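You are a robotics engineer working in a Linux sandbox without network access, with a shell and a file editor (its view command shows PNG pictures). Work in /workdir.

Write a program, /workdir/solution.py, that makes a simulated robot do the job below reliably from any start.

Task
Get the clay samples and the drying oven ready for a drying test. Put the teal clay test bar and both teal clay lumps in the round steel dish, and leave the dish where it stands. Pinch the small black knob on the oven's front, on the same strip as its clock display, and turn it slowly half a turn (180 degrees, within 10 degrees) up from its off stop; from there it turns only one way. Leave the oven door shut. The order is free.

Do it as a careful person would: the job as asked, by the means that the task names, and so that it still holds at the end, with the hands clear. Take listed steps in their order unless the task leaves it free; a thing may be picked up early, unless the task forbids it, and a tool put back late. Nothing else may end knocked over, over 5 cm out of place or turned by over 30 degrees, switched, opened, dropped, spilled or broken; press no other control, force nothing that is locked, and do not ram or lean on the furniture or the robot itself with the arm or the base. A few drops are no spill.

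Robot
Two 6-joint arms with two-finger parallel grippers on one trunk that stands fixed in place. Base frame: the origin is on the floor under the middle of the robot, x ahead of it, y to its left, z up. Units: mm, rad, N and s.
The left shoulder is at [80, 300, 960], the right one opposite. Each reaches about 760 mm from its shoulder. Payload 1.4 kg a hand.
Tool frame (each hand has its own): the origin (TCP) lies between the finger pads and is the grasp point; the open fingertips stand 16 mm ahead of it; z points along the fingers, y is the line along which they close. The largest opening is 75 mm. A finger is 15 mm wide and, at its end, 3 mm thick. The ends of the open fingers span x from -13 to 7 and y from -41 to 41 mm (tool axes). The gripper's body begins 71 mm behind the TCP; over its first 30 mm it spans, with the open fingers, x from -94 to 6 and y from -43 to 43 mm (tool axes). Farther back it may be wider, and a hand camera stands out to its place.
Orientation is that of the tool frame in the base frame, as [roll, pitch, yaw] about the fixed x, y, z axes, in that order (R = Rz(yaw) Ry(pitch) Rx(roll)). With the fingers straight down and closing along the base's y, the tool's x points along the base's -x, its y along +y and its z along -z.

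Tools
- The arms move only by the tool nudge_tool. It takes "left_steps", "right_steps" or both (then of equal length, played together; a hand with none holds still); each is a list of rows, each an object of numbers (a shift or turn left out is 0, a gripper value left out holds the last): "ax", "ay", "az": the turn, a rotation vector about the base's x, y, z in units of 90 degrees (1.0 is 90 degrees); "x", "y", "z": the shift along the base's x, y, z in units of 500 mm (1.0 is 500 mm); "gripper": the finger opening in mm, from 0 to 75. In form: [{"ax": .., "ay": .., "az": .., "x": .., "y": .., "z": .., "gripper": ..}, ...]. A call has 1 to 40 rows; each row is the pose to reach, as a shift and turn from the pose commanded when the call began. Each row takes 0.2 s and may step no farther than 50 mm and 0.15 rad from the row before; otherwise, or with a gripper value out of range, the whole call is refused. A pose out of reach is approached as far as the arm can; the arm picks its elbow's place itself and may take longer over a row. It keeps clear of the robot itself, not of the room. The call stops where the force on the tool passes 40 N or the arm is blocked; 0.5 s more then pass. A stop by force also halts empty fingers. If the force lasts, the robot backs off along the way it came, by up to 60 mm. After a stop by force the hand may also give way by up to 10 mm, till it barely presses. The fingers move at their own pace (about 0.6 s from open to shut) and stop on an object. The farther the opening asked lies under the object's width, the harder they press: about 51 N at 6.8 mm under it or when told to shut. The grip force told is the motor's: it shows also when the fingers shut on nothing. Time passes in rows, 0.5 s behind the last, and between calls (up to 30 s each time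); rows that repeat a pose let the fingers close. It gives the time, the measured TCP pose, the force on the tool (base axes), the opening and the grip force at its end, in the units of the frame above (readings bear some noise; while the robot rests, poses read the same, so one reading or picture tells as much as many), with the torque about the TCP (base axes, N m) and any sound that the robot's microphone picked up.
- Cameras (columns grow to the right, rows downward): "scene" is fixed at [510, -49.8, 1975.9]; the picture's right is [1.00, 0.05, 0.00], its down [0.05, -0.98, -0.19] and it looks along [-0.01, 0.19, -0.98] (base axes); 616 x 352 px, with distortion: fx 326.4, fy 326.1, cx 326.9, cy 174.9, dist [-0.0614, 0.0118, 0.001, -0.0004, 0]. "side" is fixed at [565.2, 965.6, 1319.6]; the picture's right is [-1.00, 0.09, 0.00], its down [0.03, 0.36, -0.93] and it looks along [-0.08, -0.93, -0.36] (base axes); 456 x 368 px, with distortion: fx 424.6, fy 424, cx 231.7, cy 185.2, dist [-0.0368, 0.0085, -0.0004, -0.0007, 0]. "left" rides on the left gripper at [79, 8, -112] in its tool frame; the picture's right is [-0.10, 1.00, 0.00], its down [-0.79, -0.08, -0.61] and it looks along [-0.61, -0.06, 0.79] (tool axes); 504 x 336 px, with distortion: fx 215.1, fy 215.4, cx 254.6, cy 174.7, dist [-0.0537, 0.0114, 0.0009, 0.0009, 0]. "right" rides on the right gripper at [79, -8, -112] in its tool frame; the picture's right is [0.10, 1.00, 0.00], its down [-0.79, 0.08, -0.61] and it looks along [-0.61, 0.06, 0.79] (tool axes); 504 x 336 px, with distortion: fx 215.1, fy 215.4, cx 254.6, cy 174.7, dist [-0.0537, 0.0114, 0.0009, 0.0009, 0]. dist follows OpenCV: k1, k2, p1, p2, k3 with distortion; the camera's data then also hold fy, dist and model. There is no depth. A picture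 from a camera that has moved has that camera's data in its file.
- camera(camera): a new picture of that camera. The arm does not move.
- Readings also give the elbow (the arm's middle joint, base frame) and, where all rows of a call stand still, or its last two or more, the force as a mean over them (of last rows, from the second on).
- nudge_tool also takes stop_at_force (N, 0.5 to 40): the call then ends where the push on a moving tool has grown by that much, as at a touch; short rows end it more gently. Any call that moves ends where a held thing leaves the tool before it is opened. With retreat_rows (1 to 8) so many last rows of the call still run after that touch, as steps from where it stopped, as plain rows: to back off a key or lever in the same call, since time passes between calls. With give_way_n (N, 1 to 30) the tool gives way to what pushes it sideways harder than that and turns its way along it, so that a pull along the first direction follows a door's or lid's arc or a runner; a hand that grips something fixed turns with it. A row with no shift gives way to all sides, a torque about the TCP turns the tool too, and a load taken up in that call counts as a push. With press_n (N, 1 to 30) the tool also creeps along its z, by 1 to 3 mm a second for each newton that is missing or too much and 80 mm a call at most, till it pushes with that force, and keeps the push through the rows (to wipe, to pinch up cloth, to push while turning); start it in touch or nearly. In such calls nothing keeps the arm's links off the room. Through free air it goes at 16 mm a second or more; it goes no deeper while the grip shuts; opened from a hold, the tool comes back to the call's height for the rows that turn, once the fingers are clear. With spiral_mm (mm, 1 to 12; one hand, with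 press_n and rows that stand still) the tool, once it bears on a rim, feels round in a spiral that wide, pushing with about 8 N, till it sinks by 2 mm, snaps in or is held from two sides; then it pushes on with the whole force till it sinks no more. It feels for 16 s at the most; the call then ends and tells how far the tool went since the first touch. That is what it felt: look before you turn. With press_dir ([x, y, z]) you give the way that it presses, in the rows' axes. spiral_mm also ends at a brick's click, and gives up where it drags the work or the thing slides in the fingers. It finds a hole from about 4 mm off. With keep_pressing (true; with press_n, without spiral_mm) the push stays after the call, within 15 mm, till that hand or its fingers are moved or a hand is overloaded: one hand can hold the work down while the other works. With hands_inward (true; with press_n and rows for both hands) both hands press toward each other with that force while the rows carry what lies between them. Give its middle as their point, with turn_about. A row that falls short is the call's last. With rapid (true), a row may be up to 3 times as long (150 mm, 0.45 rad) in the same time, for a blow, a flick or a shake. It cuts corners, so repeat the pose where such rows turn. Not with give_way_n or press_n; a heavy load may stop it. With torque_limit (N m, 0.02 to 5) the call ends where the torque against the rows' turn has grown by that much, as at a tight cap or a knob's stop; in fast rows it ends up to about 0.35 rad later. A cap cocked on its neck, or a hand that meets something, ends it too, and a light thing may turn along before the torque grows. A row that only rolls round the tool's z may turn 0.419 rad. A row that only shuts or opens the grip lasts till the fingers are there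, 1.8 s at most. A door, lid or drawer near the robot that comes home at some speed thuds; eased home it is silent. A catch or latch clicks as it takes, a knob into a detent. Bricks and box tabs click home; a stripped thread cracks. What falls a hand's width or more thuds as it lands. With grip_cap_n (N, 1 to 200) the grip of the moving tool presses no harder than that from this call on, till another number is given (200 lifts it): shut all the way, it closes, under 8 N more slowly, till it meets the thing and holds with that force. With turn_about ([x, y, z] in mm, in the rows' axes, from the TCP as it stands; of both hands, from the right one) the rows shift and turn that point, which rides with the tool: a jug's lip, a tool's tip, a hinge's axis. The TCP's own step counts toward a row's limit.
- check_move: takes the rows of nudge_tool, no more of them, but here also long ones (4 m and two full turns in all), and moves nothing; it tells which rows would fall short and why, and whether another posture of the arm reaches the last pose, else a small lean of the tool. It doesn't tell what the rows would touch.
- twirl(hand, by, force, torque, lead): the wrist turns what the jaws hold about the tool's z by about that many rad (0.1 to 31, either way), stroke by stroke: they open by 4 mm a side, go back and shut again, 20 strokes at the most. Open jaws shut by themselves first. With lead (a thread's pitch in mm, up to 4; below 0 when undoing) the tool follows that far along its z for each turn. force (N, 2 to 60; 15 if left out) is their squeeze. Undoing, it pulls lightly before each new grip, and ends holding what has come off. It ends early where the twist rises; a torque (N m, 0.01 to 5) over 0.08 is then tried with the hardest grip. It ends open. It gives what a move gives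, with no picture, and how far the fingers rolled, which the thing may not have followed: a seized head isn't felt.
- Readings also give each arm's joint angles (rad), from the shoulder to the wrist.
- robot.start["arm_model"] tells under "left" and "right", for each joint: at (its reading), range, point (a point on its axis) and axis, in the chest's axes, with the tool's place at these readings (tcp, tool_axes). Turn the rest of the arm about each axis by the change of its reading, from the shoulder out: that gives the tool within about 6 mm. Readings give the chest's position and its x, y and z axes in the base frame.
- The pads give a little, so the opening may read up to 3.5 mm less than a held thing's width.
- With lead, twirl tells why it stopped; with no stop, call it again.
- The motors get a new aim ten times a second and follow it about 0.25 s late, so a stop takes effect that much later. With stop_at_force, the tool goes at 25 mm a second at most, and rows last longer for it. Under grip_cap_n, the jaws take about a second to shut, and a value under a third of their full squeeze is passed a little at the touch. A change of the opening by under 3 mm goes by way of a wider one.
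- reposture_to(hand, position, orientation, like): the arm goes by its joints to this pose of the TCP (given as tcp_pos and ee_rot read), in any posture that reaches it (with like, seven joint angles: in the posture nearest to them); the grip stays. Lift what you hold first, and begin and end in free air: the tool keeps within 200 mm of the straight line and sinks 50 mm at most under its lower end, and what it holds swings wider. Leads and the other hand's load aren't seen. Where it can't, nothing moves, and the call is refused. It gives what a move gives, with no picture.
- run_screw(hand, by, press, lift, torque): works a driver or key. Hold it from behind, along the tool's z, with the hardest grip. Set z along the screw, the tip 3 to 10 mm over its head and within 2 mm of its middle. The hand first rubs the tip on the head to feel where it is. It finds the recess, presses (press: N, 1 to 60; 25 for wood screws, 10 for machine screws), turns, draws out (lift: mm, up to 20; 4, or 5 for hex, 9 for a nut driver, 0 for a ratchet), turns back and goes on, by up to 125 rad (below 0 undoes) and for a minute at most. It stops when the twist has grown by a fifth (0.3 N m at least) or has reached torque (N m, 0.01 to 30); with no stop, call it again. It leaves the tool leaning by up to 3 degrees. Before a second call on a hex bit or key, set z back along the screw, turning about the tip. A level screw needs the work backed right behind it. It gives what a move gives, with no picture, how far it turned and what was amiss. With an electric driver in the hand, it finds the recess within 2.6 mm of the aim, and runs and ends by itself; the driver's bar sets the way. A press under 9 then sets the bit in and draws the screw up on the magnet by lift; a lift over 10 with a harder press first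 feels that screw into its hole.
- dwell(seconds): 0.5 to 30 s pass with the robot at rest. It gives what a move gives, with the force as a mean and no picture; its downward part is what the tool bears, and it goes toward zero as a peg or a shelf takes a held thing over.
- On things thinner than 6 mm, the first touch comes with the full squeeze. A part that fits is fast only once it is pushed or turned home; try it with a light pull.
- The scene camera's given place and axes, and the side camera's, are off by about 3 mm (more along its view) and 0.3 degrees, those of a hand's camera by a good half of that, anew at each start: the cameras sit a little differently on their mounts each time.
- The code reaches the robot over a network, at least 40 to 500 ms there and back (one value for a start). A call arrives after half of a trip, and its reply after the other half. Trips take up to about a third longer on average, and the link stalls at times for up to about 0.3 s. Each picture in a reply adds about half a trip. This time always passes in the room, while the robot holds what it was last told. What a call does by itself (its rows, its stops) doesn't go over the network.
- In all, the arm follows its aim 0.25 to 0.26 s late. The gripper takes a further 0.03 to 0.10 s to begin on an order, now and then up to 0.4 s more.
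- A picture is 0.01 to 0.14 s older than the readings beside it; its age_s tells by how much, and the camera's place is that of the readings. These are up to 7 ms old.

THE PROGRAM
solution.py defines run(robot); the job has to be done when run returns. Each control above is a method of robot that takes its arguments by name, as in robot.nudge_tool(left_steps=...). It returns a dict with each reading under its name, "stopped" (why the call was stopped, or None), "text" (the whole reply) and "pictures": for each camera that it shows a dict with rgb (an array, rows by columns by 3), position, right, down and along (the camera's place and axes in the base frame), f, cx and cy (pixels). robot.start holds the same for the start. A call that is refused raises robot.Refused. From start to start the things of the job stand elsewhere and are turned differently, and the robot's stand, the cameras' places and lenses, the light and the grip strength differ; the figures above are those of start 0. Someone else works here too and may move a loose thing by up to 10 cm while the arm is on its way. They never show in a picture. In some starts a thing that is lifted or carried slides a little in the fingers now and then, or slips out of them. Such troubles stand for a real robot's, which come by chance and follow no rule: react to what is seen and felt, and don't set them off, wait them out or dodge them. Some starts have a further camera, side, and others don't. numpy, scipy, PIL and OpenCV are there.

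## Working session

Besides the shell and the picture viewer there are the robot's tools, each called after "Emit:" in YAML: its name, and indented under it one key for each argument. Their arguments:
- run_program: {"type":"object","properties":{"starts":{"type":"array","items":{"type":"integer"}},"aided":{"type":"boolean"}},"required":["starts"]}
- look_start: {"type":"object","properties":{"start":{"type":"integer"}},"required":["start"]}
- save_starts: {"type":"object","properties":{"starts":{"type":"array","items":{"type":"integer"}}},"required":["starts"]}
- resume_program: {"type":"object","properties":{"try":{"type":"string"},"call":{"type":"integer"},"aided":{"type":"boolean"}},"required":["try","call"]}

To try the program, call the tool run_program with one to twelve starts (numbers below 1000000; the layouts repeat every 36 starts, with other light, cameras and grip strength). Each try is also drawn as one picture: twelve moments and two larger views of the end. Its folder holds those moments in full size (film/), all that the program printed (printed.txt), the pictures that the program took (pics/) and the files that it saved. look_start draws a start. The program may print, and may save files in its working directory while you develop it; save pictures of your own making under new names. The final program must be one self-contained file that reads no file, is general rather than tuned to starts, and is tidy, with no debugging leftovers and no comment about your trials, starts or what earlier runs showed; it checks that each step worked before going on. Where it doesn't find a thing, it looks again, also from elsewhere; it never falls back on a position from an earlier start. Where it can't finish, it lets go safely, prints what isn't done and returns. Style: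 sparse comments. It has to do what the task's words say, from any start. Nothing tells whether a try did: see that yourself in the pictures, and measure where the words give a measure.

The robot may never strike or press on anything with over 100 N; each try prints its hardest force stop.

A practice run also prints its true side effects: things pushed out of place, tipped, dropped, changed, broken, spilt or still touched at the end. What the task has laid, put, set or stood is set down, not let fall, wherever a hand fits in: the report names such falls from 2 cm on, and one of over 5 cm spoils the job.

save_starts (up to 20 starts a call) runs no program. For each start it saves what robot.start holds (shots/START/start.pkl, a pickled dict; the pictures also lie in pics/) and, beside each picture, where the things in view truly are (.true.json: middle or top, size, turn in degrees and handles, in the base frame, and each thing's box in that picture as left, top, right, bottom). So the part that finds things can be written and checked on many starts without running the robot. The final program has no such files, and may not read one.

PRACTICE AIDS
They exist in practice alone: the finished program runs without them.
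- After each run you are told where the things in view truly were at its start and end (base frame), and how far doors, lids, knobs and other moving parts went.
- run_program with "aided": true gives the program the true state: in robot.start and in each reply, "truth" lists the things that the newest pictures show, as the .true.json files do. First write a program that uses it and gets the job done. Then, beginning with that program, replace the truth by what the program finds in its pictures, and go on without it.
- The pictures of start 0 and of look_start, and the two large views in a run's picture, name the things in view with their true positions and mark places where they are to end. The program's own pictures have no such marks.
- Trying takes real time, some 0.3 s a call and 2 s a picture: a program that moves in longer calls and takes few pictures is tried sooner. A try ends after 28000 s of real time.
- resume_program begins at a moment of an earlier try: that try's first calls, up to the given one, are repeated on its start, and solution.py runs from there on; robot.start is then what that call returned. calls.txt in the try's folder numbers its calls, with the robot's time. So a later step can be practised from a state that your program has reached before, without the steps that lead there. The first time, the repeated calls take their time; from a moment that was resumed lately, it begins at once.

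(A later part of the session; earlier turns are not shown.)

```bash
cd /workdir && cat src/3_planning.py; cat dev/hook.py; cat dev/summ.py; cat dev/sub.py
```

```text
FURNITURE = (STRIP, DOOR, HANDLE, SCALE, KNOB)
RISE, SKIM, REACH, KNOB_OPENING = 57.0, 14.0, 660.0, 52.0
HEADINGS = rad(np.arange(-180, 180, 15))
Hold = namedtuple("Hold", "tilt lean shift opening")
Transfer = namedtuple("Transfer", "merit name hand hold heading spot")
Rake = namedtuple("Rake", "merit name hand p R pull")
Strokes = namedtuple("Strokes", "merit hand tilt back spin size")


class Room:
    """Clearances to the fixtures and to loose things, which may be brushed by some millimetres."""

    def __init__(self, oven, things=(), brush=0.0, furniture=FURNITURE, surface=BENCH):
        self.oven, self.things, self.brush, self.surface = oven, dict(things), brush, surface
        self.furniture = [box for box in furniture + (BENCH,) if box != surface]

    def without(self, name):
        return Room(self.oven, [thing for thing in self.things.items() if thing[0] != name], self.brush)

    def distance(self, P):
        local = into(P, self.oven)
        near = [box_distance(local, box) for box in self.furniture] + [local[..., 1] - WALL_Y]
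        near += [box_distance(P, box) for box in (TRUNK, MAST)]
        return np.minimum.reduce(near + [thing_distance(P, *thing) + self.brush for thing in self.things.items()])

    def inland(self, P):
        """How far points are from the bench's open edges."""
        local = into(P, self.oven)
        return np.minimum(local[..., 0] - BENCH_FRONT, local[..., 1] - BENCH_END)

    def slack(self, hand, q, width, tips_may_touch=True):
        """Spare millimetres round an arm; a joint near its limit counts as a tight place."""
        room = np.array(150 * joint_room(q))
        ok = room > -3
        if ok.any():
            P, radii, doubt = arm_spheres(hand, q[ok], width)
            surface = box_distance(into(P, self.oven), self.surface) + 10 * tips_may_touch * (doubt < 2.6)
            room[ok] = np.minimum(room[ok], (np.minimum(self.distance(P), surface) - radii - doubt).min(-1))
        return np.where(ok, room, -150.0)


def best_curve(paths, slack, margin, cost):
    """Of curves (curve, step, joint) the cheapest that keeps the margin, as far as its ends do."""
    s = np.linspace(0, 1, paths.shape[1])
    first, last = np.maximum(slack[0, [0, -1]], -15) - 2
    slack[:, 0] = 99
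    lack = np.maximum(np.minimum(margin, np.minimum(first + 40 * s, last + 40 * (1 - s))) - slack, 0).max(1)
    k = np.argmin(lack + cost)
    return paths[k], lack[k]


def route(room, hand, start, goal, width, rng):
    """A smooth way through free air in joint space, or None."""
    s = np.linspace(0, 1, 25)[:, None]
    for count, size in ((1, 0), (120, 0.3), (300, 0.7)):
        bends = rng.normal(size=(count, 2, 1, 6)) * size * rng.random((count, 1, 1, 1)) * (0.6, 1, 1, 1, 1, 0.7)
        paths = start + s * (goal - start) + 3 * s * (1 - s) * ((1 - s) * bends[:, 0] + s * bends[:, 1])
        cost = 3 * np.sqrt(np.square(bends).sum((1, 2, 3)))
        path, lack = best_curve(paths, room.slack(hand, paths, width, False), 22, cost)
        if lack < 2:
            break
    return path if lack < 14 else None


def carry_slack(room, hand, p, R, width, load):
    carried = room.distance(p[..., None, :] + load @ np.swapaxes(R, -1, -2)).min(-1)
    return np.minimum.reduce([room.slack(hand, inverse(hand, p, R), width), carried, 0.3 * room.inland(p)])


def carry_route(room, hand, start, goal, width, load, rng):
    """A level way for a hand with a load, well within the bench's edges, or None."""
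    (p0, R0), (p1, R1) = start, goal
    turn = turn_between(R0, R1)
    s = np.linspace(0, 1, 25)
    bump = 4 * s * (1 - s)
    for count, size in ((1, 0), (300, 1)):
        bends = rng.normal(size=(count, 5)) * size * rng.random((count, 1))
        round_about = (rng.random((count, 1)) < 0.3 * size) * -np.copysign(2 * np.pi, turn[2])
        p = p0 + s[:, None] * (p1 - p0) + bump[:, None] * np.c_[70 * bends[:, :2], 10 * abs(bends[:, 2])][:, None]
        R = rot(Z, s * round_about + bump * 0.5 * bends[:, 3:4]) @ Rotation.from_rotvec(s[:, None] * turn).as_matrix()
        R = R @ R0 @ rot(Y, bump * 0.15 * bends[:, 4:])
        slack = carry_slack(room, hand, p, R, width, load)
        path, lack = best_curve(inverse(hand, p, R), slack, 10, np.linalg.norm(bends, axis=1))
        if lack < 2:
            break
    return path if lack < 8 and np.isfinite(path).all() else None


def skim(room, hand, path, width, load, hop):
    """Lowers a load's way to just over the bench where there is room, so that what slips cannot roll far,
    and raises it by a hop over the dish's rim, so that what has slid down a little does not catch there."""
    p, R = forward(hand, np.linspace(path[:-1], path[1:], 3, axis=1).reshape(-1, 6))
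    way, depths = way_out(R), np.linspace(0, 1 - SKIM / RISE, 8)[:, None]
    slack = carry_slack(room, hand, p - depths[..., None] * way, R, width, load)
    r = np.linalg.norm((p[:, None] + load @ np.swapaxes(R, 1, 2))[..., :2] - room.things["dish"][:2], axis=2)
    depth = (depths * np.cumprod(slack >= np.minimum(slack[0], 11), 0) * (r.min(1) > DISH_R)).max(0)
    depth[(r.min(1) < DISH_R + 12) & (r.max(1) > DISH_R - 4)] = -hop / RISE
    along = np.cumsum(0.5 + np.linalg.norm(np.diff(p, axis=0, prepend=p[:1]), axis=1))
    depth = (depth + abs(along[:, None] - along) / 45).min(1)
    return inverse(hand, p - depth[:, None] * way, R, nearest=True)


def grip_width(name):
    return 30.0 if name == "bar" else 42.0


def pinch_pose(name, hold, place, heading):
    """Tool poses that pinch a piece at a place, with the fingertips just off what it lies on."""
    tips = np.r_[finger_points(hold.opening, 1), finger_points(hold.opening, -1)] - PINCH
    height = max(14.0 * (name == "bar"), 2 - (tips @ tool(0, hold.tilt, hold.lean)[2]).min())
    x, y, yaw, rise, pitch = np.moveaxis(np.asarray(place, float), -1, 0)
    z = BENCH_Z + rise + height - hold.shift * np.cos(heading - yaw) * np.tan(pitch)
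    centre = np.stack(np.broadcast_arrays(x, y, z), -1) + hold.shift * apply(rot(Z, heading), X)
    R = tool(heading, hold.tilt, hold.lean)
    return centre - R @ PINCH, R


def way_out(R, rise=0.0):
    """From a pinch to carrying height: straight up in the dish, else back along the fingers too."""
    return (RISE - min(rise, DISH_FLOOR)) * Z - (0 if rise else 0.8 * RISE) * R[..., 2] * (1, 1, 0)


def pinch_slack(room, hand, name, hold, place, heading, width):
    p, R = pinch_pose(name, hold, place, heading)
    way = way_out(R, place[..., 3].max())
    slack = 150 * joint_room(inverse(hand, p + way, R))
    for part in (0, 0.4, 1):
        ok = slack > -14
        slack[ok] = np.minimum(slack[ok], room.slack(hand, inverse(hand, (p + part * way)[ok], R[ok]), width))
    return slack


def holds(name):
    """Ways to hold a piece, with what speaks against each."""
    bar = name == "bar"
    leans, shifts = ((0, -10, 10, -19, 19), (0, -15, 15, -28, 28, -37, 37)) if bar else ((0, -9, 9), (-2,))
    for tilt, lean, shift, narrow in itertools.product((-15, 0, 10, 20, 30, 38, 45, 51, 55), leans, shifts, (0, 1)):
        cost = abs(tilt - 20) / 20 + (lean / (9 if bar else 3.5)) ** 2 + (shift / 17) ** 2 + 2.5 * narrow
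        yield Hold(rad(tilt), rad(lean), shift, (56.0 if bar else 70.0) - 12 * narrow), cost


def merit(slack):
    return np.minimum(slack, 7) + 0.15 * np.minimum(slack, 20)


def places(xy, yaw, rise=0.0):
    return np.c_[xy, yaw, np.full(len(xy), rise), np.zeros(len(xy))]


def dish_slots(name, dish, contents, waiting):
    """Places in the dish, with their clearance, that leave room for the waiting pieces."""
    x, y = grid(*[np.arange(-44, 45, 4.0)] * 2)
    level = BENCH_Z + DISH_FLOOR + 12
    spots = np.c_[x, y, np.full_like(x, level)][np.hypot(x, y) < 46] + (dish[0], dish[1], 0)
    yaw, along, aside = grid(HEADINGS[:12], (-7, 0, 7), (-21, -14, -7, 0, 7, 14, 21))
    bars = places(dish[:2] + apply(rot(Z, yaw), np.c_[along, aside, 0 * yaw])[:, :2], yaw, DISH_FLOOR)
    bar_room = DISH_FLOOR_R + 1 - np.hypot(50 + abs(along), 15 + abs(aside))
    reach = np.min([np.linalg.norm(spots[:, :2] - ARM_BASE[hand][:2], axis=1) for hand in HANDS], 0)
    lump_room = np.minimum(DISH_FLOOR_R + 2 - LUMP_R - np.linalg.norm(spots[:, :2] - dish[:2], axis=1), REACH - reach)
    for other, place in contents.items():
        lump_room = np.minimum(lump_room, thing_distance(spots, other, place) - LUMP_R)
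        bar_room = np.minimum(bar_room, [thing_distance(np.r_[place[:2], level], "bar", bar) - LUMP_R for bar in bars])
    apart = np.linalg.norm(spots[:, None] - spots, axis=2) - 2 * LUMP_R
    beside = np.array([thing_distance(spots, "bar", bar) - LUMP_R for bar in bars])

    def with_another(room):
        return np.minimum(room, np.minimum(apart, room).max(1))

    if name == "bar":
        for k, room in enumerate(np.minimum(beside, lump_room) if waiting else ()):
            bar_room[k] = min(bar_room[k], (with_another(room) if len(waiting) > 1 else room).max())
        keep = np.argsort(-bar_room)[:100]
        return np.r_[bars[keep], bars[keep] + (0, 0, np.pi, 0, 0)], np.tile(bar_room[keep], 2)
    if "bar" in waiting:
        lump_room = np.minimum(lump_room, np.minimum(beside, bar_room[:, None]).max(0))
    if set(waiting) - {"bar"}:
        lump_room = with_another(lump_room)
    k, heading = grid(np.argsort(-lump_room)[:40], HEADINGS)
    return places(spots[k, :2], heading, DISH_FLOOR), lump_room[k]


def drop_slack(room, hand, name, hold, slots, width):
    """A light touch of the fingers does no harm in the dish; a tighter place than need be does."""
    spots, clearance = slots
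    spare = clearance - min(clearance.max(), 0)
    inside = pinch_slack(room, hand, name, hold, spots, spots[:, 2], width + 8)
    return np.minimum(inside + 2, np.minimum(spare, 2 * spare) + 4 + room.brush)


def relay_spots(room, name):
    """Free places in the middle of the bench."""
    x, y, heading = grid((-172, -145, -115, -85), np.arange(-60, 620, 40.0), HEADINGS)
    spots = places(out_of(np.c_[x, y, 0 * x], room.oven)[:, :2], heading)
    shape = corners((-50, 0, 50), (-15, 15), [0]) if name == "bar" else ring(LUMP_R, 0, 8)
    P = np.c_[spots[:, :2], np.full(len(x), BENCH_Z + 15)][:, None] + shape @ np.swapaxes(rot(Z, heading), 1, 2)
    outside = np.linalg.norm(spots[:, :2] - room.things["dish"][:2], axis=1) > DISH_R
    return spots[outside & (room.distance(P).min(1) > 28) & (room.inland(P).min(1) > 22)]


def plan_transfers(room, name, place, slots):
    """Ways to bring a piece into the dish, or to a spot from which that can be done; the best first."""
    headings = place[2] + np.array([0, np.pi]) if name == "bar" else HEADINGS
    width = grip_width(name)
    picks, plans = [], []
    for hand, (hold, cost) in itertools.product(HANDS, holds(name)):
        slack = pinch_slack(room, hand, name, hold, place, headings, hold.opening)
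        value = merit(slack) - 0.5 * abs(wrap(headings - np.arctan2(*(place[:2] - ARM_BASE[hand][:2])[::-1])))
        if slack.max() > -2:
            picks.append((value.max() - cost, hand, hold, headings[np.argmax(value)]))
    picks.sort(key=lambda pick: -pick[0])
    for hand in HANDS:
        for value, _, hold, heading in [pick for pick in picks if pick[1] == hand][:25]:
            slack = drop_slack(room, hand, name, hold, slots, width).max()
            if slack > -10:
                plans.append(Transfer(value + merit(slack), name, hand, hold, heading, None))
    spots = relay_spots(room, name)
    if picks and len(spots) and max([plan.merit for plan in plans], default=-99) < picks[0][0] + 4:
        onward = np.full(len(spots), -99.0)
        for hand, (hold, cost) in itertools.product(HANDS, holds(name)):
            if cost < 1.6 and abs(hold.shift) < 5 and not hold.lean:
                drop = drop_slack(room, hand, name, hold, slots, width).max()
                if drop > -10:
                    pick = pinch_slack(room, hand, name, hold, spots, spots[:, 2], hold.opening)
                    onward = np.maximum(onward, merit(pick - 4) + merit(drop) - cost)
        same = np.linalg.norm(spots[:, None, :2] - spots[:, :2], axis=2) < 1
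        if name == "bar":
            same &= abs(wrap(spots[:, None, 2] - spots[:, 2], np.pi)) < 0.01
        onward = np.where(same, onward, -99).max(1)
        onward -= 0.03 * np.maximum(90 - room.inland(np.c_[spots[:, :2], spots[:, 3]]), 0)
        for value, hand, hold, heading in picks[:6]:
            put = pinch_slack(room, hand, name, hold, spots, spots[:, 2], width + 14)
            total = merit(put) + onward - 0.3 * abs(wrap(spots[:, 2] - heading))
            k = np.argmax(np.where(put > 0, total, -999))
            if put[k] > 0 and onward[k] > -15:
                plans.append(Transfer(value + total[k] - 25, name, hand, hold, heading, spots[k]))
    return sorted(plans, key=lambda plan: -plan.merit)


def plan_rolls(room, plan, sense):
    """For a bar that was picked up off its side: spots at which the leaning hand lays it over, the best first."""
    spots, plans = relay_spots(room, "bar"), []
    for lean in (54, 58, 62) if len(spots) else ():
        hold = plan.hold._replace(lean=sense * rad(lean), opening=26.0)
        slack = pinch_slack(room, plan.hand, "bar", hold, spots, spots[:, 2], 36)
        value = merit(slack) + lean / 3 - 0.3 * abs(wrap(spots[:, 2] - plan.heading))
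        value -= 0.05 * np.maximum(90 - room.inland(spots[:, :3] * (1, 1, 0)), 0)
        plans += [plan._replace(merit=value[k], hold=hold, spot=spots[k]) for k in np.flatnonzero(slack > 0)]
    return sorted(plans, key=lambda plan: -plan.merit)


def plan_rakes(room, name, place):
    """For a piece that no hand can pinch: shut fingertips reach over it and draw it onto the open bench."""
    half = np.array([50.0, 15.0] if name == "bar" else [14.0, 14.0])
    options = []
    for hand, along, way, over in itertools.product(HANDS, (-35, 0, 35) if name == "bar" else (0,), HEADINGS[::2], (5, -6)):
        back = rot(Z, way) @ X
        start = out_of((along, 0, BENCH_Z + (25 if name == "bar" else 19)), place)
        local = -back @ frame(place)[0]
        edge = ((half * np.sign(local[:2] + 1e-9) - (along, 0)) / (local[:2] + 1e-9)).min()
        tip = start - (edge + over) * back - 3 * (over > 0) * Z
        pull = 65 * back
        swept = out_of(SHAPES[name], place) + np.linspace(0.4, 1, 3)[:, None, None] * pull
        gain = np.linalg.norm(start - ARM_BASE[hand]) - np.linalg.norm(start + pull - ARM_BASE[hand])
        free = min(room.distance(swept).min(), room.inland(swept).min() - 25)
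        if free < 0 or edge > 30:
            continue
        heading, tilt, roll = grid(way + np.pi + rad([-40, -20, 0, 20, 40]), rad(np.arange(25, 71, 5)), rad(np.arange(-90, 91, 30)))
        R = tool(heading, tilt) @ rot(Z, roll)
        tips = apply(R[:, None], finger_points(0, 1)[:2])
        p = tip - tips[np.arange(len(R)), tips[..., 2].argmin(1)]
        slack = np.minimum.reduce([room.slack(hand, inverse(hand, p + d, R), 0) for d in (0, pull, 30 * Z + 0.3 * pull)])
        value = merit(slack) - 3 * tilt - 2 * abs(heading - way - np.pi) + over / 4 + gain / 15 + min(free, 30) / 6
        k = np.argmax(value)
        if slack[k] > -2:
            options.append(Rake(value[k], name, hand, p[k], R[k], pull))
    return options


def rest_joints(hand, oven):
    """A folded arm, turned away from the bench as far as that is needed."""
    side = 1 if hand == "left" else -1
    q = FOLDED + np.outer(side * rad([0, 20, 40, 60, 90, 120, 135]), np.eye(6)[0])
    gap = BENCH_FRONT - into(forward(hand, q)[0], oven)[:, 0]
    return q[np.argmax(np.minimum(gap, 90) + np.minimum(Room(oven).slack(hand, q, OPEN), 40) - 5 * abs(q[:, 0]))]


def lookout(room, hand, target):
    """Joints at which the hand's camera sees a point of the bench with the oven behind it, or None."""
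    turn, tilt, back, up = grid(rad(np.arange(-75, 76, 15)), rad([25, 35, 45]), (70, 110, 160), (110, 140))
    heading = room.oven[2] + turn
    p = np.r_[target[:2], BENCH_Z] - back[:, None] * apply(rot(Z, heading), X) + up[:, None] * Z
    q = inverse(hand, p, tool(heading, tilt))
    slack = room.slack(hand, q, OPEN, False)
    k = np.argmax(np.minimum(slack, 45) - 12 * abs(turn) - 20 * abs(tilt - rad(35)) - abs(back - 110) / 15)
    return q[k] if slack[k] > 28 else None


def knob_pose(oven, tilt, spin, back):
    """Tool poses that pinch the knob's round body, spun about its axis and drawn back along it."""
    R = rot(Z, oven[2]) @ rot(X, spin) @ tool(0, tilt)
    return out_of((-11 - back, 0, KNOB_Z), oven) - R @ (0, 0, 12), R


def plan_strokes(oven, things):
    """The way of turning the knob that has the most room, in few strokes."""
    room = Room(oven, things, 0, FURNITURE[:-1], STRIP)
    tilts, spins = rad(np.arange(50, 91, 2.5)), rad(np.arange(-120, 121, 5))
    tilt, spin = np.meshgrid(tilts, spins, indexing="ij")
    options = []
    for hand, back in itertools.product(HANDS, (0, 2)):
        ways = [inverse(hand, *knob_pose(oven, tilt, spin, back + d)) for d in (0, 15, 35)]
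        slack = room.slack(hand, np.array(ways), KNOB_OPENING).min(0)
        for size in (65, 50, 40):
            worst = np.lib.stride_tricks.sliding_window_view(slack, size // 5 + 1, axis=1).min(2)
            value = merit(worst) - abs(spins[:worst.shape[1]] + rad(size) / 2) - 2 * abs(tilts[:, None] - rad(62))
            i, j = np.unravel_index(np.argmax(value), value.shape)
            options.append(Strokes(value[i, j] + size / 8 - back / 2, hand, tilts[i], back, spins[j], rad(size)))
    return max(options)
import pickle, sys, time, traceback
np.set_printoptions(precision=1, suppress=True, linewidth=200)
class Spy:
    def __init__(s, robot):
        s.r, s.start, s.Refused, s.log, s.n, s.truth, s.clock = robot, robot.start, robot.Refused, [('start', None, robot.start)], 0, {}, 0
        s.note(robot.start)
    def note(s, rd):
        s.clock = rd.get('clock', s.clock)
        k = 0
        for t in rd.get('truth') or []:
            n = t['name']
            if n == 'clay lump': n += str(k); k += 1
            s.truth[n] = t
    def __getattr__(s, name):
        def call(**kw):
            rd = getattr(s.r, name)(**kw); s.n += 1
            s.log.append((name, kw, {k: v for k, v in rd.items() if k != 'text'})); s.note(rd)
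            if name == 'nudge_tool':
                h = 'left' if 'left_steps' in kw else 'right'
                if any('out of reach' in k for k in rd): print('Setback? OUT OF REACH', s.n, [v for k, v in rd.items() if 'out of reach' in k])
                if VERBOSE or rd['stopped']: print('      #%d t%.0f %s rows %d tcp' % (s.n, s.clock, h[0], len(kw[h + '_steps'])), np.array(rd[h + '_tcp_pos']), 'F', np.array(rd[h + '_ft_force']), 'w', rd[h + '_gripper_width'], rd[h + '_finger_force'], rd['stopped'] or '', rd.get('sounds', '') or '')
            return rd
        return call
VERBOSE = True
def short(x):
    if isinstance(x, Arm): return x.hand
    if isinstance(x, View): return 'view:' + x.name
    if isinstance(x, Transfer): return 'T(%.1f %s %s t%.0f l%.0f s%d o%d h%.0f %s)' % (x.merit, x.name, x.hand, *np.degrees(x.hold[:2]), *x.hold[2:], np.degrees(x.heading), x.spot)
    if isinstance(x, Rake): return 'Rake(%.1f %s %s %s z%s pull%s)' % (x.merit, x.name, x.hand, x.p, x.R[:, 2] * 10, x.pull)
    if isinstance(x, dict): return '{' + ' '.join('%s:%s' % (str(k)[:4], short(v)) for k, v in sorted(x.items())) + '}'
    if isinstance(x, (float, np.floating)): return '%.2f' % x
    if isinstance(x, (list, tuple)): return '[' + ' '.join(map(short, x)) + ']'
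    if isinstance(x, np.ndarray) and x.ndim > 1: return 'arr'
    if isinstance(x, Belief): return ''
    return str(x)
def trace(owner, name, before=True, after=None):
    f = owner[name] if isinstance(owner, dict) else getattr(owner, name)
    def g(*a, **k):
        args = ' '.join(short(x) for x in (a if isinstance(owner, dict) else a[1:]))
        if before: print('#%d t%.0f %s(%s)' % (SPY.n, SPY.clock, name, args))
        r = f(*a, **k)
        if not before or r is not None or after: print('   #%d %s(%s) -> %s %s' % (SPY.n, name, args, short(r), after(*a) if after else ''))
        return r
    if isinstance(owner, dict): owner[name] = g
    else: setattr(owner, name, g)
def truths(*a):
    return 'TRUE ' + ' '.join('%s%s' % (n.split()[-1], t['centre'] + [t.get('yaw'), t.get('tilt')] if 'dial' not in n else t.get('now')) for n, t in SPY.truth.items() if n[:4] in ('clay', 'stee'))
def stock(job, *a):
    return short({n: job.belief[n] * (1, 1, 57.3, 1, 57.3) for n in job.belief.known}) + ' in ' + short(list(job.contents)) + '\n      ' + truths()
for n in ('calibrate', 'turn_knob', 'let_go', 'look_out', 'rake'): trace(Job, n)
for n in ('survey', 'pick', 'set_down'): trace(Job, n, True, stock)
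trace(Job, 'read_knob', False, lambda j, *a: 'deg %.1f true %s' % (np.degrees(j.belief.knob_angle), [t.get('now') for n, t in SPY.truth.items() if 'dial' in n]))
_recall = Job.recall
def recall(j):
    k = set(j.clay); _recall(j)
    if set(j.clay) != k: print('   RECALLED', set(j.clay) - k)
Job.recall = recall
trace(Belief, 'observe', False, lambda b, v: ('off %s tcp %s' % (np.degrees(b.offset(v.name)), forward(v.name, v.joints[v.name] + b.offset(v.name))[0] - forward(v.name, v.joints[v.name])[0])) if v.name in HANDS else '')
trace(Arm, 'approach', False, lambda a, p, *r: 'err %s sag %s' % (a.pose[0] - p, np.degrees(a.sag)))
OBS = []
def keep_observe(f):
    def g(b, v, *a, **k):
        fr, callers = sys._getframe(1), []
        while fr: callers.append(fr.f_code.co_name); fr = fr.f_back
        n = max(i for i, l in enumerate(SPY.log) if l[0] == 'camera' and l[1]['camera'] == v.name)
        e = dict(n=n, name=v.name, x=b.x.copy(), P=b.P.copy(), slot=b.slot, known=set(b.known), knob=b.knob_angle, joints=v.joints, widths=v.widths, loads=v.loads, truth=dict(SPY.truth), callers=callers)
        e['res'] = f(b, v, *a, **k); e['x1'], e['P1'] = b.x.copy(), b.P.copy(); OBS.append(e)
        return e['res']
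    return g
Belief.observe = keep_observe(Belief.observe)
def keep_send(f):
    def g(arm, *a, **k):
        try: return f(arm, *a, **k)
        finally:
            if arm.load is not None and arm.width > 15 and SPY.truth:
                p, R = arm.pose
                t = min((t for n, t in SPY.truth.items() if 'clay' in n), key=lambda t: np.linalg.norm(np.array(t['centre']) - p))
                d = np.array(t['centre']) - p; h = np.arctan2(R[1, 2], R[0, 2])
                print('         held', t['name'][5:], (d @ rot(Z, h)), 'tilt', t.get('tilt'), 'z', t['centre'][2])
    return g
Arm.send = keep_send(Arm.send)
for n in ('find_dish', 'find_clay', 'plan_strokes'): trace(globals(), n, False)
real_run = run
def run(robot):
    global SPY
    out = sys.stdout
    if not globals().get('REPLAY'): sys.stdout = open('trace.txt', 'w')
    SPY = Spy(robot); t = time.process_time()
    try:
        real_run(SPY)
    except Exception:
        traceback.print_exc(file=sys.stdout); print(traceback.format_exc()[-300:], file=out)
    finally:
        print('END calls %d clock %.0f cpu %.0f' % (SPY.n, SPY.clock, time.process_time() - t)); sys.stdout.flush(); sys.stdout = out
        if not globals().get('REPLAY'): pickle.dump(SPY.log, open('log.pkl', 'wb')); pickle.dump(OBS, open('obs.pkl', 'wb'))
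import sys,os,re,pickle,numpy as np
for run in sorted(os.listdir('/workdir/runs'),key=lambda r:(r[:3],int(r[9:]))):
    if not any(run.startswith(a) for a in sys.argv[1:]): continue
    t=open(f'/workdir/runs/{run}/trace.txt').read()
    print(run,'picks',len(re.findall(r'^#\d+ t\d+ pick',t,re.M)),'rakes',len(re.findall(r'^#\d+ t\d+ rake',t,re.M)),'recall',t.count('RECALLED'),t.strip().split('\n')[-1])
    L=t.split('\n')
    for i,l in enumerate(L):
        if l.startswith(('Setback','Not done','Traceback')): print('     line',i,l[:150])
def sub(f,a,b):
    f='/workdir/'+f; s=open(f).read(); assert s.count(a)==1,(f,a,s.count(a)); open(f,'w').write(s.replace(a,b))
def between(f,a,b,new):
    f='/workdir/'+f; s=open(f).read(); assert s.count(a)==1,(f,a,s.count(a)); i=s.index(a); j=s.index(b,i); open(f,'w').write(s[:i]+new+s[j:])
```

```bash
cd /workdir && grep -n -E "^#[0-9]+ t[0-9]+ (pick|set_down|survey|let_go|rake)|Setback|TRUE|RECALL|Not done" runs/022_start29/trace.txt | cut -c1-230 | head -90
```

```text
2:#3 t2 survey()
10:      TRUE bar[608.0, 91.0, 912.0, 1.0, 0] dish[641.0, -53.0, 921.0, 167.0, 0] lump0[534.0, 150.0, 909.0, 42.0, 22] lump1[524.0, 341.0, 910.0, -24.0, 26]
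20:#12 t23 pick(left T(14.4 bar left t55 l0 s0 o56 h1 None))
34:      TRUE bar[605.0, 90.0, 919.0, 1.0, 1] dish[641.0, -53.0, 921.0, 167.0, 0] lump0[534.0, 150.0, 909.0, 42.0, 22] lump1[524.0, 341.0, 910.0, -24.0, 26]
35:#22 t37 set_down(left T(14.4 bar left t55 l0 s0 o56 h1 None))
68:      TRUE bar[635.0, -45.0, 929.0, -30.0, 1] dish[641.0, -53.0, 921.0, 167.0, 0] lump0[534.0, 150.0, 909.0, 42.0, 22] lump1[524.0, 341.0, 910.0, -24.0, 26]
69:#38 t58 let_go(left)
72:#40 t62 survey()
79:      TRUE bar[636.0, -46.0, 926.0, -29.0, 0] dish[641.0, -52.0, 921.0, 167.0, 0] lump0[534.0, 150.0, 909.0, 42.0, 22] lump1[524.0, 341.0, 910.0, -24.0, 26]
89:#47 t76 pick(right T(7.5 first lump right t51 l0 s-2 o70 h45 None))
107:      TRUE bar[636.0, -46.0, 926.0, -29.0, 0] dish[641.0, -52.0, 921.0, 167.0, 0] lump0[531.0, 150.0, 912.0, 37.0, 22] lump1[524.0, 341.0, 910.0, -24.0, 26]
108:#61 t96 set_down(right T(7.5 first lump right t51 l0 s-2 o70 h45 None))
111:#63 t100 let_go(right)
114:Setback: the right hand has lost its load.
115:#65 t103 survey()
122:      TRUE bar[636.0, -46.0, 926.0, -30.0, 0] dish[641.0, -52.0, 921.0, 167.0, 0] lump0[597.0, -56.0, 930.0, 13.0, 60] lump1[524.0, 341.0, 910.0, -24.0, 26]
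123:#68 t108 pick(left T(0.4 second lump left t55 l0 s-2 o70 h0 None))
140:      TRUE bar[636.0, -46.0, 926.0, -30.0, 0] dish[641.0, -52.0, 921.0, 167.0, 0] lump0[597.0, -56.0, 930.0, 13.0, 60] lump1[524.0, 342.0, 923.0, -24.0, 26]
141:#81 t127 set_down(left T(0.4 second lump left t55 l0 s-2 o70 h0 None))
144:#83 t131 let_go(left)
147:Setback: the left hand has lost its load.
148:#85 t134 survey()
155:      TRUE bar[636.0, -46.0, 926.0, -30.0, 0] dish[641.0, -52.0, 921.0, 167.0, 0] lump0[597.0, -56.0, 930.0, 13.0, 60] lump1[594.0, 176.0, 910.0, -2.0, 26]
156:#88 t138 pick(left T(0.6 first lump left t55 l0 s-2 o70 h-15 None))
173:      TRUE bar[636.0, -46.0, 926.0, -30.0, 0] dish[641.0, -52.0, 921.0, 167.0, 0] lump0[597.0, -56.0, 930.0, 13.0, 60] lump1[595.0, 177.0, 922.0, -2.0, 27]
174:#101 t158 set_down(left T(0.6 first lump left t55 l0 s-2 o70 h-15 None))
181:#105 t169 let_go(left)
189:Setback: the dish is not seen where it was.
190:#109 t176 survey()
197:      TRUE bar[636.0, -46.0, 926.0, -30.0, 0] dish[641.0, -52.0, 921.0, 167.0, 0] lump0[597.0, -56.0, 930.0, 13.0, 60] lump1[594.0, 175.0, 910.0, -2.0, 26]
198:#112 t179 pick(left T(-2.7 second lump left t30 l0 s-2 o70 h-15 [571.4 108.5  -0.3   0.    0. ]))
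216:      TRUE bar[636.0, -46.0, 926.0, -30.0, 0] dish[641.0, -52.0, 921.0, 167.0, 0] lump0[597.0, -56.0, 930.0, 13.0, 60] lump1[592.0, 175.0, 919.0, -2.0, 26]
217:#126 t202 set_down(left T(-2.7 second lump left t30 l0 s-2 o70 h-15 [571.4 108.5  -0.3   0.    0. ]))
233:      TRUE bar[636.0, -46.0, 926.0, -30.0, 0] dish[641.0, -52.0, 921.0, 167.0, 0] lump0[597.0, -56.0, 930.0, 13.0, 60] lump1[570.0, 107.0, 912.0, -2.0, 26]
234:#133 t210 let_go(left)
237:#135 t215 survey()
244:      TRUE bar[636.0, -46.0, 926.0, -30.0, 0] dish[641.0, -52.0, 921.0, 167.0, 0] lump0[597.0, -56.0, 930.0, 13.0, 60] lump1[570.0, 107.0, 910.0, -2.0, 26]
245:#138 t219 pick(right T(7.4 second lump right t51 l0 s-2 o70 h30 None))
264:      TRUE bar[636.0, -46.0, 926.0, -30.0, 0] dish[641.0, -52.0, 921.0, 167.0, 0] lump0[597.0, -56.0, 930.0, 13.0, 60] lump1[566.0, 113.0, 918.0, -2.0, 26]
265:#153 t243 set_down(right T(7.4 second lump right t51 l0 s-2 o70 h30 None))
268:#155 t247 let_go(right)
271:Setback: the right hand has lost its load.
272:#157 t249 survey()
324:      TRUE bar[636.0, -46.0, 926.0, -30.0, 0] dish[641.0, -52.0, 921.0, 167.0, 0] lump0[604.0, -66.0, 927.0, 17.0, 45] lump1[617.0, -31.0, 949.0, 43.0, 26]
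325:Setback: the dish or some of the clay was not found.
326:#180 t290 survey()
378:      TRUE bar[636.0, -46.0, 926.0, -30.0, 0] dish[641.0, -52.0, 921.0, 167.0, 0] lump0[604.0, -66.0, 927.0, 17.0, 45] lump1[617.0, -31.0, 949.0, 43.0, 26]
379:Setback: the dish or some of the clay was not found.
380:#203 t331 survey()
432:      TRUE bar[636.0, -46.0, 926.0, -30.0, 0] dish[641.0, -52.0, 921.0, 167.0, 0] lump0[604.0, -66.0, 927.0, 17.0, 45] lump1[617.0, -31.0, 949.0, 43.0, 26]
433:Setback: the dish or some of the clay was not found.
481:#265 t450 survey()
533:      TRUE bar[636.0, -46.0, 926.0, -30.0, 0] dish[641.0, -52.0, 921.0, 167.0, 0] lump0[604.0, -66.0, 927.0, 17.0, 45] lump1[617.0, -31.0, 949.0, 43.0, 26]
534:Setback: the dish or some of the clay was not found.
535:#288 t491 survey()
587:      TRUE bar[636.0, -46.0, 926.0, -30.0, 0] dish[641.0, -52.0, 921.0, 167.0, 0] lump0[604.0, -66.0, 927.0, 17.0, 45] lump1[617.0, -31.0, 949.0, 43.0, 26]
588:Setback: the dish or some of the clay was not found.
589:#311 t533 survey()
641:      TRUE bar[636.0, -46.0, 926.0, -30.0, 0] dish[641.0, -52.0, 921.0, 167.0, 0] lump0[604.0, -66.0, 927.0, 17.0, 45] lump1[617.0, -31.0, 949.0, 43.0, 26]
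642:Setback: the dish or some of the clay was not found.
643:Not done: not seen in the dish are the second lump.
```

```bash
cd /workdir && sed -n '89,114p;123,147p;156,190p;245,290p' runs/022_start29/trace.txt | cut -c1-200; cat runs/022_start29/printed.txt | tail -5; ls runs/022_start29
```

```text
#47 t76 pick(right T(7.5 first lump right t51 l0 s-2 o70 h45 None))
      #48 t79 r rows 10 tcp [497.7 121.1 982. ] F [-6.  -6.6 -0.3] w 70.0 0.1  
   #49 observe(view:right) -> {dish:0.67 firs:1.00 oven:0.91 seco:0.94} off [-0.6  2.2 -3.1  3.7 -0.9  1.5] tcp [  4.6  -6.7 -11.1]
      #50 t81 r rows 3 tcp [497.2 123.6 984. ] F [-3.1 -4.3 -1.5] w 70.0 0.0  
      #51 t82 r rows 5 tcp [508.2 134.5 959. ] F [-5.1 -5.1 -0.5] w 70.0 0.1  
      #52 t83 r rows 2 tcp [512.6 138.6 952. ] F [ -9.  -10.   -2.1] w 70.0 0.1  
      #53 t84 r rows 2 tcp [518.  145.2 951. ] F [-1.1 -2.   1.4] w 70.0 0.1  
      #54 t86 r rows 3 tcp [514.7 142.1 941.9] F [-1.7 -0.5  1.3] w 70.0 0.0  
      #55 t87 r rows 2 tcp [517.2 144.7 935.6] F [ -9.4 -10.3  -1.4] w 70.0 0.0  
      #56 t88 r rows 2 tcp [522.5 150.2 931.5] F [-6.6 -6.5 -1.1] w 70.0 0.1  
      #57 t89 r rows 2 tcp [523.3 148.6 930.7] F [-6.7 -7.6 -1.8] w 70.0 0.0  
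   #57 approach([526.3 142.3 917.5] arr 2.00) -> 1.94 err [ 1.1 -0.3  1.4] sag [ 0.  -0.1  0.1 -0.1 -0.   0. ]
      #58 t90 r rows 2 tcp [522. 150. 928.] F [-0.3 -1.1  2. ] w 70.0 0.0  
      #59 t91 r rows 2 tcp [522.  149.9 926.9] F [-2.7 -4.1  2.2] w 70.0 0.0  
      #60 t94 r rows 4 tcp [521.9 150.2 926.8] F [-3.7 -3.9  2.1] w 35.4 25.0  
      #61 t96 r rows 3 tcp [519.6 148.1 933. ] F [ 6.5  6.  -2.9] w 35.4 25.5  
         held lump [11.7  0.7 -8.6] tilt 22 z 912.0
   #61 pick(right T(7.5 first lump right t51 l0 s-2 o70 h45 None)) -> None {bar:[637.8 -47.1 -29.3  13.    0. ] dish:[642.2 -52.8   0.    0.    0. ] oven:[ 715.6 -191.9   -0.2    0.     0. ] seco:[528
      TRUE bar[636.0, -46.0, 926.0, -29.0, 0] dish[641.0, -52.0, 921.0, 167.0, 0] lump0[531.0, 150.0, 912.0, 37.0, 22] lump1[524.0, 341.0, 910.0, -24.0, 26]
#61 t96 set_down(right T(7.5 first lump right t51 l0 s-2 o70 h45 None))
   #62 observe(view:scene) -> {bar:1.00 dish:0.72 oven:1.00 seco:1.00} 
      #63 t100 r rows 17 tcp [598.8 -58.4 984.5] F [4.3 1.7 2.5] w 16.0 0.1 stopped in row 17 (right hand): the held thing left the tool; the commanded pose is now the measured one 
#63 t100 let_go(right)
      #64 t102 r rows 4 tcp [598.  -58.9 982.1] F [-2.3 -0.8 -0.5] w 25.8 0.1  
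      #65 t103 r rows 2 tcp [598.  -58.9 982.2] F [-1.1 -0.9 -1. ] w 25.8 0.0  
Setback: the right hand has lost its load.
#68 t108 pick(left T(0.4 second lump left t55 l0 s-2 o70 h0 None))
      #69 t111 l rows 6 tcp [476.1 339.1 974.8] F [-3.5 -1.8 -1.1] w 69.5 0.0  
   #70 observe(view:left) -> {dish:0.54 oven:0.96 seco:1.00} off [-0.2  1.5 -2.   2.8  0.7 -0.3] tcp [ 0.8  0.5 -4.4]
      #71 t113 l rows 2 tcp [484.5 343.7 978.7] F [-4.4 -1.5 -0.2] w 69.5 0.1  
      #72 t114 l rows 5 tcp [499.8 345.5 953.1] F [-1.4  0.3  1.8] w 69.5 0.2  
      #73 t116 l rows 2 tcp [503.9 345.3 943.2] F [-3.6  0.  -1.1] w 69.5 0.1  
      #74 t117 l rows 2 tcp [511.1 345.8 939. ] F [-6.2  0.6  0.7] w 69.5 0.0  
      #75 t118 l rows 2 tcp [517.  345.9 931.5] F [-4.3 -1.6 -1.1] w 69.5 0.0  
      #76 t119 l rows 2 tcp [520.6 342.1 922.1] F [-5.6  0.6 -1.8] w 69.5 0.0  
      #77 t120 l rows 2 tcp [519.3 344.9 921.9] F [ 1.6 -0.1 -1.9] w 69.5 0.1  
   #77 approach([521.5 345.3 916.9] arr 2.00) -> 1.49 err [-0.4  0.9 -1.1] sag [ 0.   0.  -0.2 -0.2 -0.   0.1]
      #78 t122 l rows 2 tcp [520.6 344.1 920.8] F [-4.3 -0.3  0.8] w 69.5 0.0  
      #79 t122 l rows 2 tcp [520.6 345.4 920.4] F [-1.1  0.7  3.9] w 69.5 0.0  
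      #80 t125 l rows 4 tcp [520.6 346.  920.6] F [-0.5  0.2  3. ] w 38.8 28.0  
      #81 t127 l rows 3 tcp [521.2 346.  934.2] F [-0.7 -0.8 -3.9] w 38.8 28.1  
         held lump [ 1.3 -5.1 -5.6] tilt 26 z 923.0
   #81 pick(left T(0.4 second lump left t55 l0 s-2 o70 h0 None)) -> None {bar:[638.8 -46.8 -31.   13.    0. ] dish:[642.8 -55.1   0.    0.    0. ] firs:[601.  -53.2  -0.2  13.    0. ] oven:[ 715.3 -19
      TRUE bar[636.0, -46.0, 926.0, -30.0, 0] dish[641.0, -52.0, 921.0, 167.0, 0] lump0[597.0, -56.0, 930.0, 13.0, 60] lump1[524.0, 342.0, 923.0, -24.0, 26]
#81 t127 set_down(left T(0.4 second lump left t55 l0 s-2 o70 h0 None))
   #82 observe(view:scene) -> {bar:1.00 dish:0.77 oven:1.00} 
      #83 t131 l rows 29 tcp [596.2 159.6 937.3] F [ 4.1 -1.8  0.3] w 18.9 0.0 stopped in row 14 (left hand): the held thing left the tool; the commanded pose is now the measured one 
#83 t131 let_go(left)
      #84 t132 l rows 4 tcp [596.3 160.  937.1] F [ 0.9  0.1 -1.1] w 29.1 0.1  
      #85 t134 l rows 7 tcp [572.1 173.  981.2] F [ 4.1 -1.5 -0.2] w 29.1 0.1  
Setback: the left hand has lost its load.
#88 t138 pick(left T(0.6 first lump left t55 l0 s-2 o70 h-15 None))
      #89 t142 l rows 9 tcp [546.2 187.8 976.3] F [-5.4  1.8 -1.4] w 69.9 0.0  
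   #90 observe(view:left) -> {bar:1.00 dish:0.69 firs:1.00 oven:0.85} off [ 0.1  1.5 -2.1  2.9  0.8 -0.4] tcp [ 1.2  2.6 -6.4]
      #91 t144 l rows 2 tcp [552.9 185.7 983.1] F [-1.5  0.4  0.1] w 69.9 0.1  
      #92 t145 l rows 2 tcp [551.6 185.4 982.3] F [ 7.1 -0.3  0.3] w 69.9 0.0  
      #93 t147 l rows 5 tcp [566.2 182.5 954. ] F [-6.6  2.4 -1.5] w 69.9 0.1  
      #94 t148 l rows 2 tcp [574.1 181.1 951.4] F [-5.6  1.5 -0.3] w 69.9 0.1  
      #95 t149 l rows 3 tcp [578.3 179.5 942.8] F [-2.6  1.4  1. ] w 69.9 0.0  
      #96 t150 l rows 2 tcp [580.  179.3 931.8] F [-4.3  1.5 -1.1] w 69.9 0.1  
      #97 t152 l rows 2 tcp [586.3 177.7 926. ] F [-6.8  1.7  0.2] w 69.9 0.1  
   #97 approach([587.2 179.5 916.9] arr 2.00) -> 1.42 err [0.3 0.6 1.2] sag [-0.1  0.1 -0.2 -0.3 -0.   0.1]
      #98 t153 l rows 2 tcp [588.3 175.4 923.5] F [-2.5  0.4  2.1] w 69.9 0.1  
      #99 t154 l rows 2 tcp [587.2 178.1 920.6] F [1.7 0.4 2. ] w 69.9 0.0  
      #100 t157 l rows 4 tcp [587.4 178.4 920.4] F [-1.1 -0.4  1.8] w 32.1 26.8  
      #101 t158 l rows 3 tcp [588.3 178.5 933.6] F [-2.9  0.4 -2.9] w 32.1 26.9  
         held lump [ 6.1 -2.3 -3.2] tilt 27 z 922.0
   #101 pick(left T(0.6 first lump left t55 l0 s-2 o70 h-15 None)) -> None {bar:[638.3 -47.2 -30.8  13.    0. ] dish:[644.5 -52.7   0.    0.    0. ] oven:[ 715.2 -192.    -0.2    0.     0. ] seco:[600
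      TRUE bar[636.0, -46.0, 926.0, -30.0, 0] dish[641.0, -52.0, 921.0, 167.0, 0] lump0[597.0, -56.0, 930.0, 13.0, 60] lump1[595.0, 177.0, 922.0, -2.0, 27]
#101 t158 set_down(left T(0.6 first lump left t55 l0 s-2 o70 h-15 None))
   #102 observe(view:scene) -> {bar:1.00 dish:0.77 oven:1.00} 
      #103 t164 l rows 20 tcp [646.5  -8.1 982.2] F [-8.2  4.6 -1.8] w 32.0 26.6  
         held lump [ 9.1  2.1 -2.7] tilt 28 z 969.0
   #104 observe(view:left) -> {bar:0.55 dish:0.46 oven:0.62} off [-0.   1.4 -2.2  3.   0.9 -0.4] tcp [-2.8  3.3 -9.1]
      #105 t169 l rows 20 tcp [586.6 177.1 931.6] F [ 5.9 -2.6 -0.1] w 32.0 26.6  
         held lump [ 6.1 -4.1 -4.2] tilt 28 z 920.0
#105 t169 let_go(left)
      #106 t170 l rows 3 tcp [587.5 177.6 926.2] F [-3.3  0.9  1.1] w 32.0 26.4  
         held lump [ 6.1 -3.6 -3.5] tilt 27 z 916.0
      #107 t172 l rows 2 tcp [586.4 175.7 920.6] F [ 1.5 -0.2  1.6] w 32.0 26.6  
         held lump [ 5.9 -1.  -3.2] tilt 27 z 910.0
   #107 approach([588.1 179.4 911.8] arr 3) -> 2.49 err [-0.6 -2.   1.4] sag [ 0.1 -0.  -0.1 -0.4 -0.1 -0. ]
      #108 t173 l rows 4 tcp [587.  175.9 920.9] F [ 0.3 -0.3  0.8] w 42.0 0.0  
      #109 t176 l rows 8 tcp [550.5 185.6 979.6] F [ 4.2 -0.7 -1. ] w 42.0 0.1  
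Setback: the dish is not seen where it was.
#109 t176 survey()
#138 t219 pick(right T(7.4 second lump right t51 l0 s-2 o70 h30 None))
      #139 t226 r rows 17 tcp [528.9  91.5 980.9] F [-5.7 -6.2 -2.2] w 69.5 0.1  
   #140 observe(view:right) -> {bar:0.95 dish:0.85 oven:0.88 seco:1.00} off [-0.5  2.2 -3.1  3.8 -1.   1.7] tcp [  3.   -6.3 -10.6]
      #141 t227 r rows 2 tcp [529.4  95.3 985.5] F [-2.6 -4.6 -1.5] w 69.5 0.2  
      #142 t229 r rows 5 tcp [541.4 104.4 958.1] F [-5.3 -4.8 -1. ] w 69.5 0.2  
      #143 t230 r rows 2 tcp [546.3 108.  951. ] F [-6.5 -4.7 -1.4] w 69.5 0.1  
      #144 t231 r rows 2 tcp [554.  112.1 946.4] F [3.5 3.3 1. ] w 69.5 0.0  
      #145 t232 r rows 2 tcp [550.4 108.5 935.7] F [-4.1 -2.3 -2.3] w 69.5 0.0  
      #146 t233 r rows 2 tcp [550.2 109.  941.1] F [-3.5 -3.3 -2.8] w 69.5 0.0  
      #147 t235 r rows 3 tcp [555.7 113.1 946.9] F [-7.4 -5.2 -0.3] w 69.5 0.0  
      #148 t236 r rows 2 tcp [556.8 112.7 938. ] F [-3.7 -3.3  1.1] w 69.5 0.0  
      #149 t237 r rows 2 tcp [560.1 114.2 928.1] F [-6.4 -5.8 -1.7] w 69.5 0.0  
   #149 approach([562.3 107.4 917.5] arr 2.00) -> 1.73 err [ 0.1 -0.5 -1.6] sag [ 0.   0.  -0.1 -0.1 -0.   0.1]
      #150 t238 r rows 2 tcp [561.5 114.9 927.4] F [-6.2 -4.9 -0.4] w 69.5 0.1  
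      #151 t239 r rows 2 tcp [560.  116.6 926.2] F [4.2 3.7 4.7] w 69.4 0.0  
      #152 t242 r rows 4 tcp [559.7 117.7 926.2] F [-3.  -3.   0.1] w 40.1 26.1  
      #153 t243 r rows 3 tcp [560.  118.8 935.3] F [-0.1  0.4 -0.8] w 40.1 26.0  
         held lump [ 4.2 -0.8 -5.6] tilt 26 z 918.0
   #153 pick(right T(7.4 second lump right t51 l0 s-2 o70 h30 None)) -> None {bar:[639.6 -48.1 -31.1  13.    0. ] dish:[641.8 -53.8   0.    0.    0. ] firs:[601.1 -53.5  -0.2  13.    0. ] oven:[ 715.8
      TRUE bar[636.0, -46.0, 926.0, -30.0, 0] dish[641.0, -52.0, 921.0, 167.0, 0] lump0[597.0, -56.0, 930.0, 13.0, 60] lump1[566.0, 113.0, 918.0, -2.0, 26]
#153 t243 set_down(right T(7.4 second lump right t51 l0 s-2 o70 h30 None))
   #154 observe(view:scene) -> {bar:1.00 dish:0.74 oven:1.00} 
      #155 t247 r rows 15 tcp [605.4 -31.4 984.3] F [11.9  4.1  3.4] w 20.7 0.8 stopped in row 12 (right hand): the held thing left the tool; the commanded pose is now the measured one 
#155 t247 let_go(right)
      #156 t248 r rows 4 tcp [605.1 -30.1 985.7] F [3.  1.3 0.7] w 30.8 0.1  
      #157 t249 r rows 1 tcp [605.1 -30.1 985.6] F [ 3.1  0.8 -0.2] w 30.8 0.2  
Setback: the right hand has lost its load.
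#157 t249 survey()
      #158 t253 r rows 15 tcp [ 387.7 -295.3 1059.4] F [3.3 0.9 2.5] w 30.8 0.0  
   #160 find_dish( view:scene) -> [0.66 [643.2 -54.5   0.    0.    0. ]] 
   #160 observe(view:scene) -> {bar:0.94 dish:0.76 firs:0.90 oven:1.00} 
   #160 find_clay( view:scene) -> {} 
   #160 observe(view:scene) -> {bar:0.94 dish:0.76 firs:0.90 oven:1.00} 
#160 t254 look_out(right [ 613.6 -108.6  -11.3])
      #161 t258 r rows 11 tcp [ 504.8 -100.9 1011.7] F [-8.2 -5.9 -5. ] w 75.0 0.0  
   #162 observe(view:right) -> {bar:0.82 dish:0.86 oven:0.98} off [-0.5  2.1 -3.   3.6 -0.6  1.4] tcp [ 0.2 -5.8 -4.8]
   #162 look_out(right [ 613.6 -108.6  -11.3]) -> view:right 
   #162 find_clay( view:right) -> {seco:[ 700.3 -340.5   -0.     0.     0. ]} 
   #162 observe(view:right) -> {bar:0.82 dish:0.89 oven:0.96 seco:0.28} off [-0.5  2.  -2.9  3.5 -0.6  1.3] tcp [ 0.2 -6.  -4.8]
      #163 t262 r rows 11 tcp [ 395.6 -296.1 1063.7] F [3.9 0.9 3.3] w 75.0 0.2  
#164 t262 look_out(left [594.2  49.9 -13.9])
      #165 t266 l rows 12 tcp [ 484.4   46.6 1014.2] F [-4.9  5.1 -3.6] w 75.0 0.0  
   #166 observe(view:left) -> {dish:0.74 oven:0.84} off [ 0.2  1.6 -2.1  2.4  0.8 -0. ] tcp [ 0.4  4.2 -4.4]
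   #166 look_out(left [594.2  49.9 -13.9]) -> view:left 
   #166 find_clay( view:left) -> {} 
   #166 observe(view:left) -> {dish:0.71 oven:0.84} off [ 0.2  1.6 -2.   2.4  0.8 -0. ] tcp [ 0.5  4.3 -4.4]
calls.txt
film
film.png
log.pkl
obs.pkl
pics
printed.txt
solution.py
trace.txt
```

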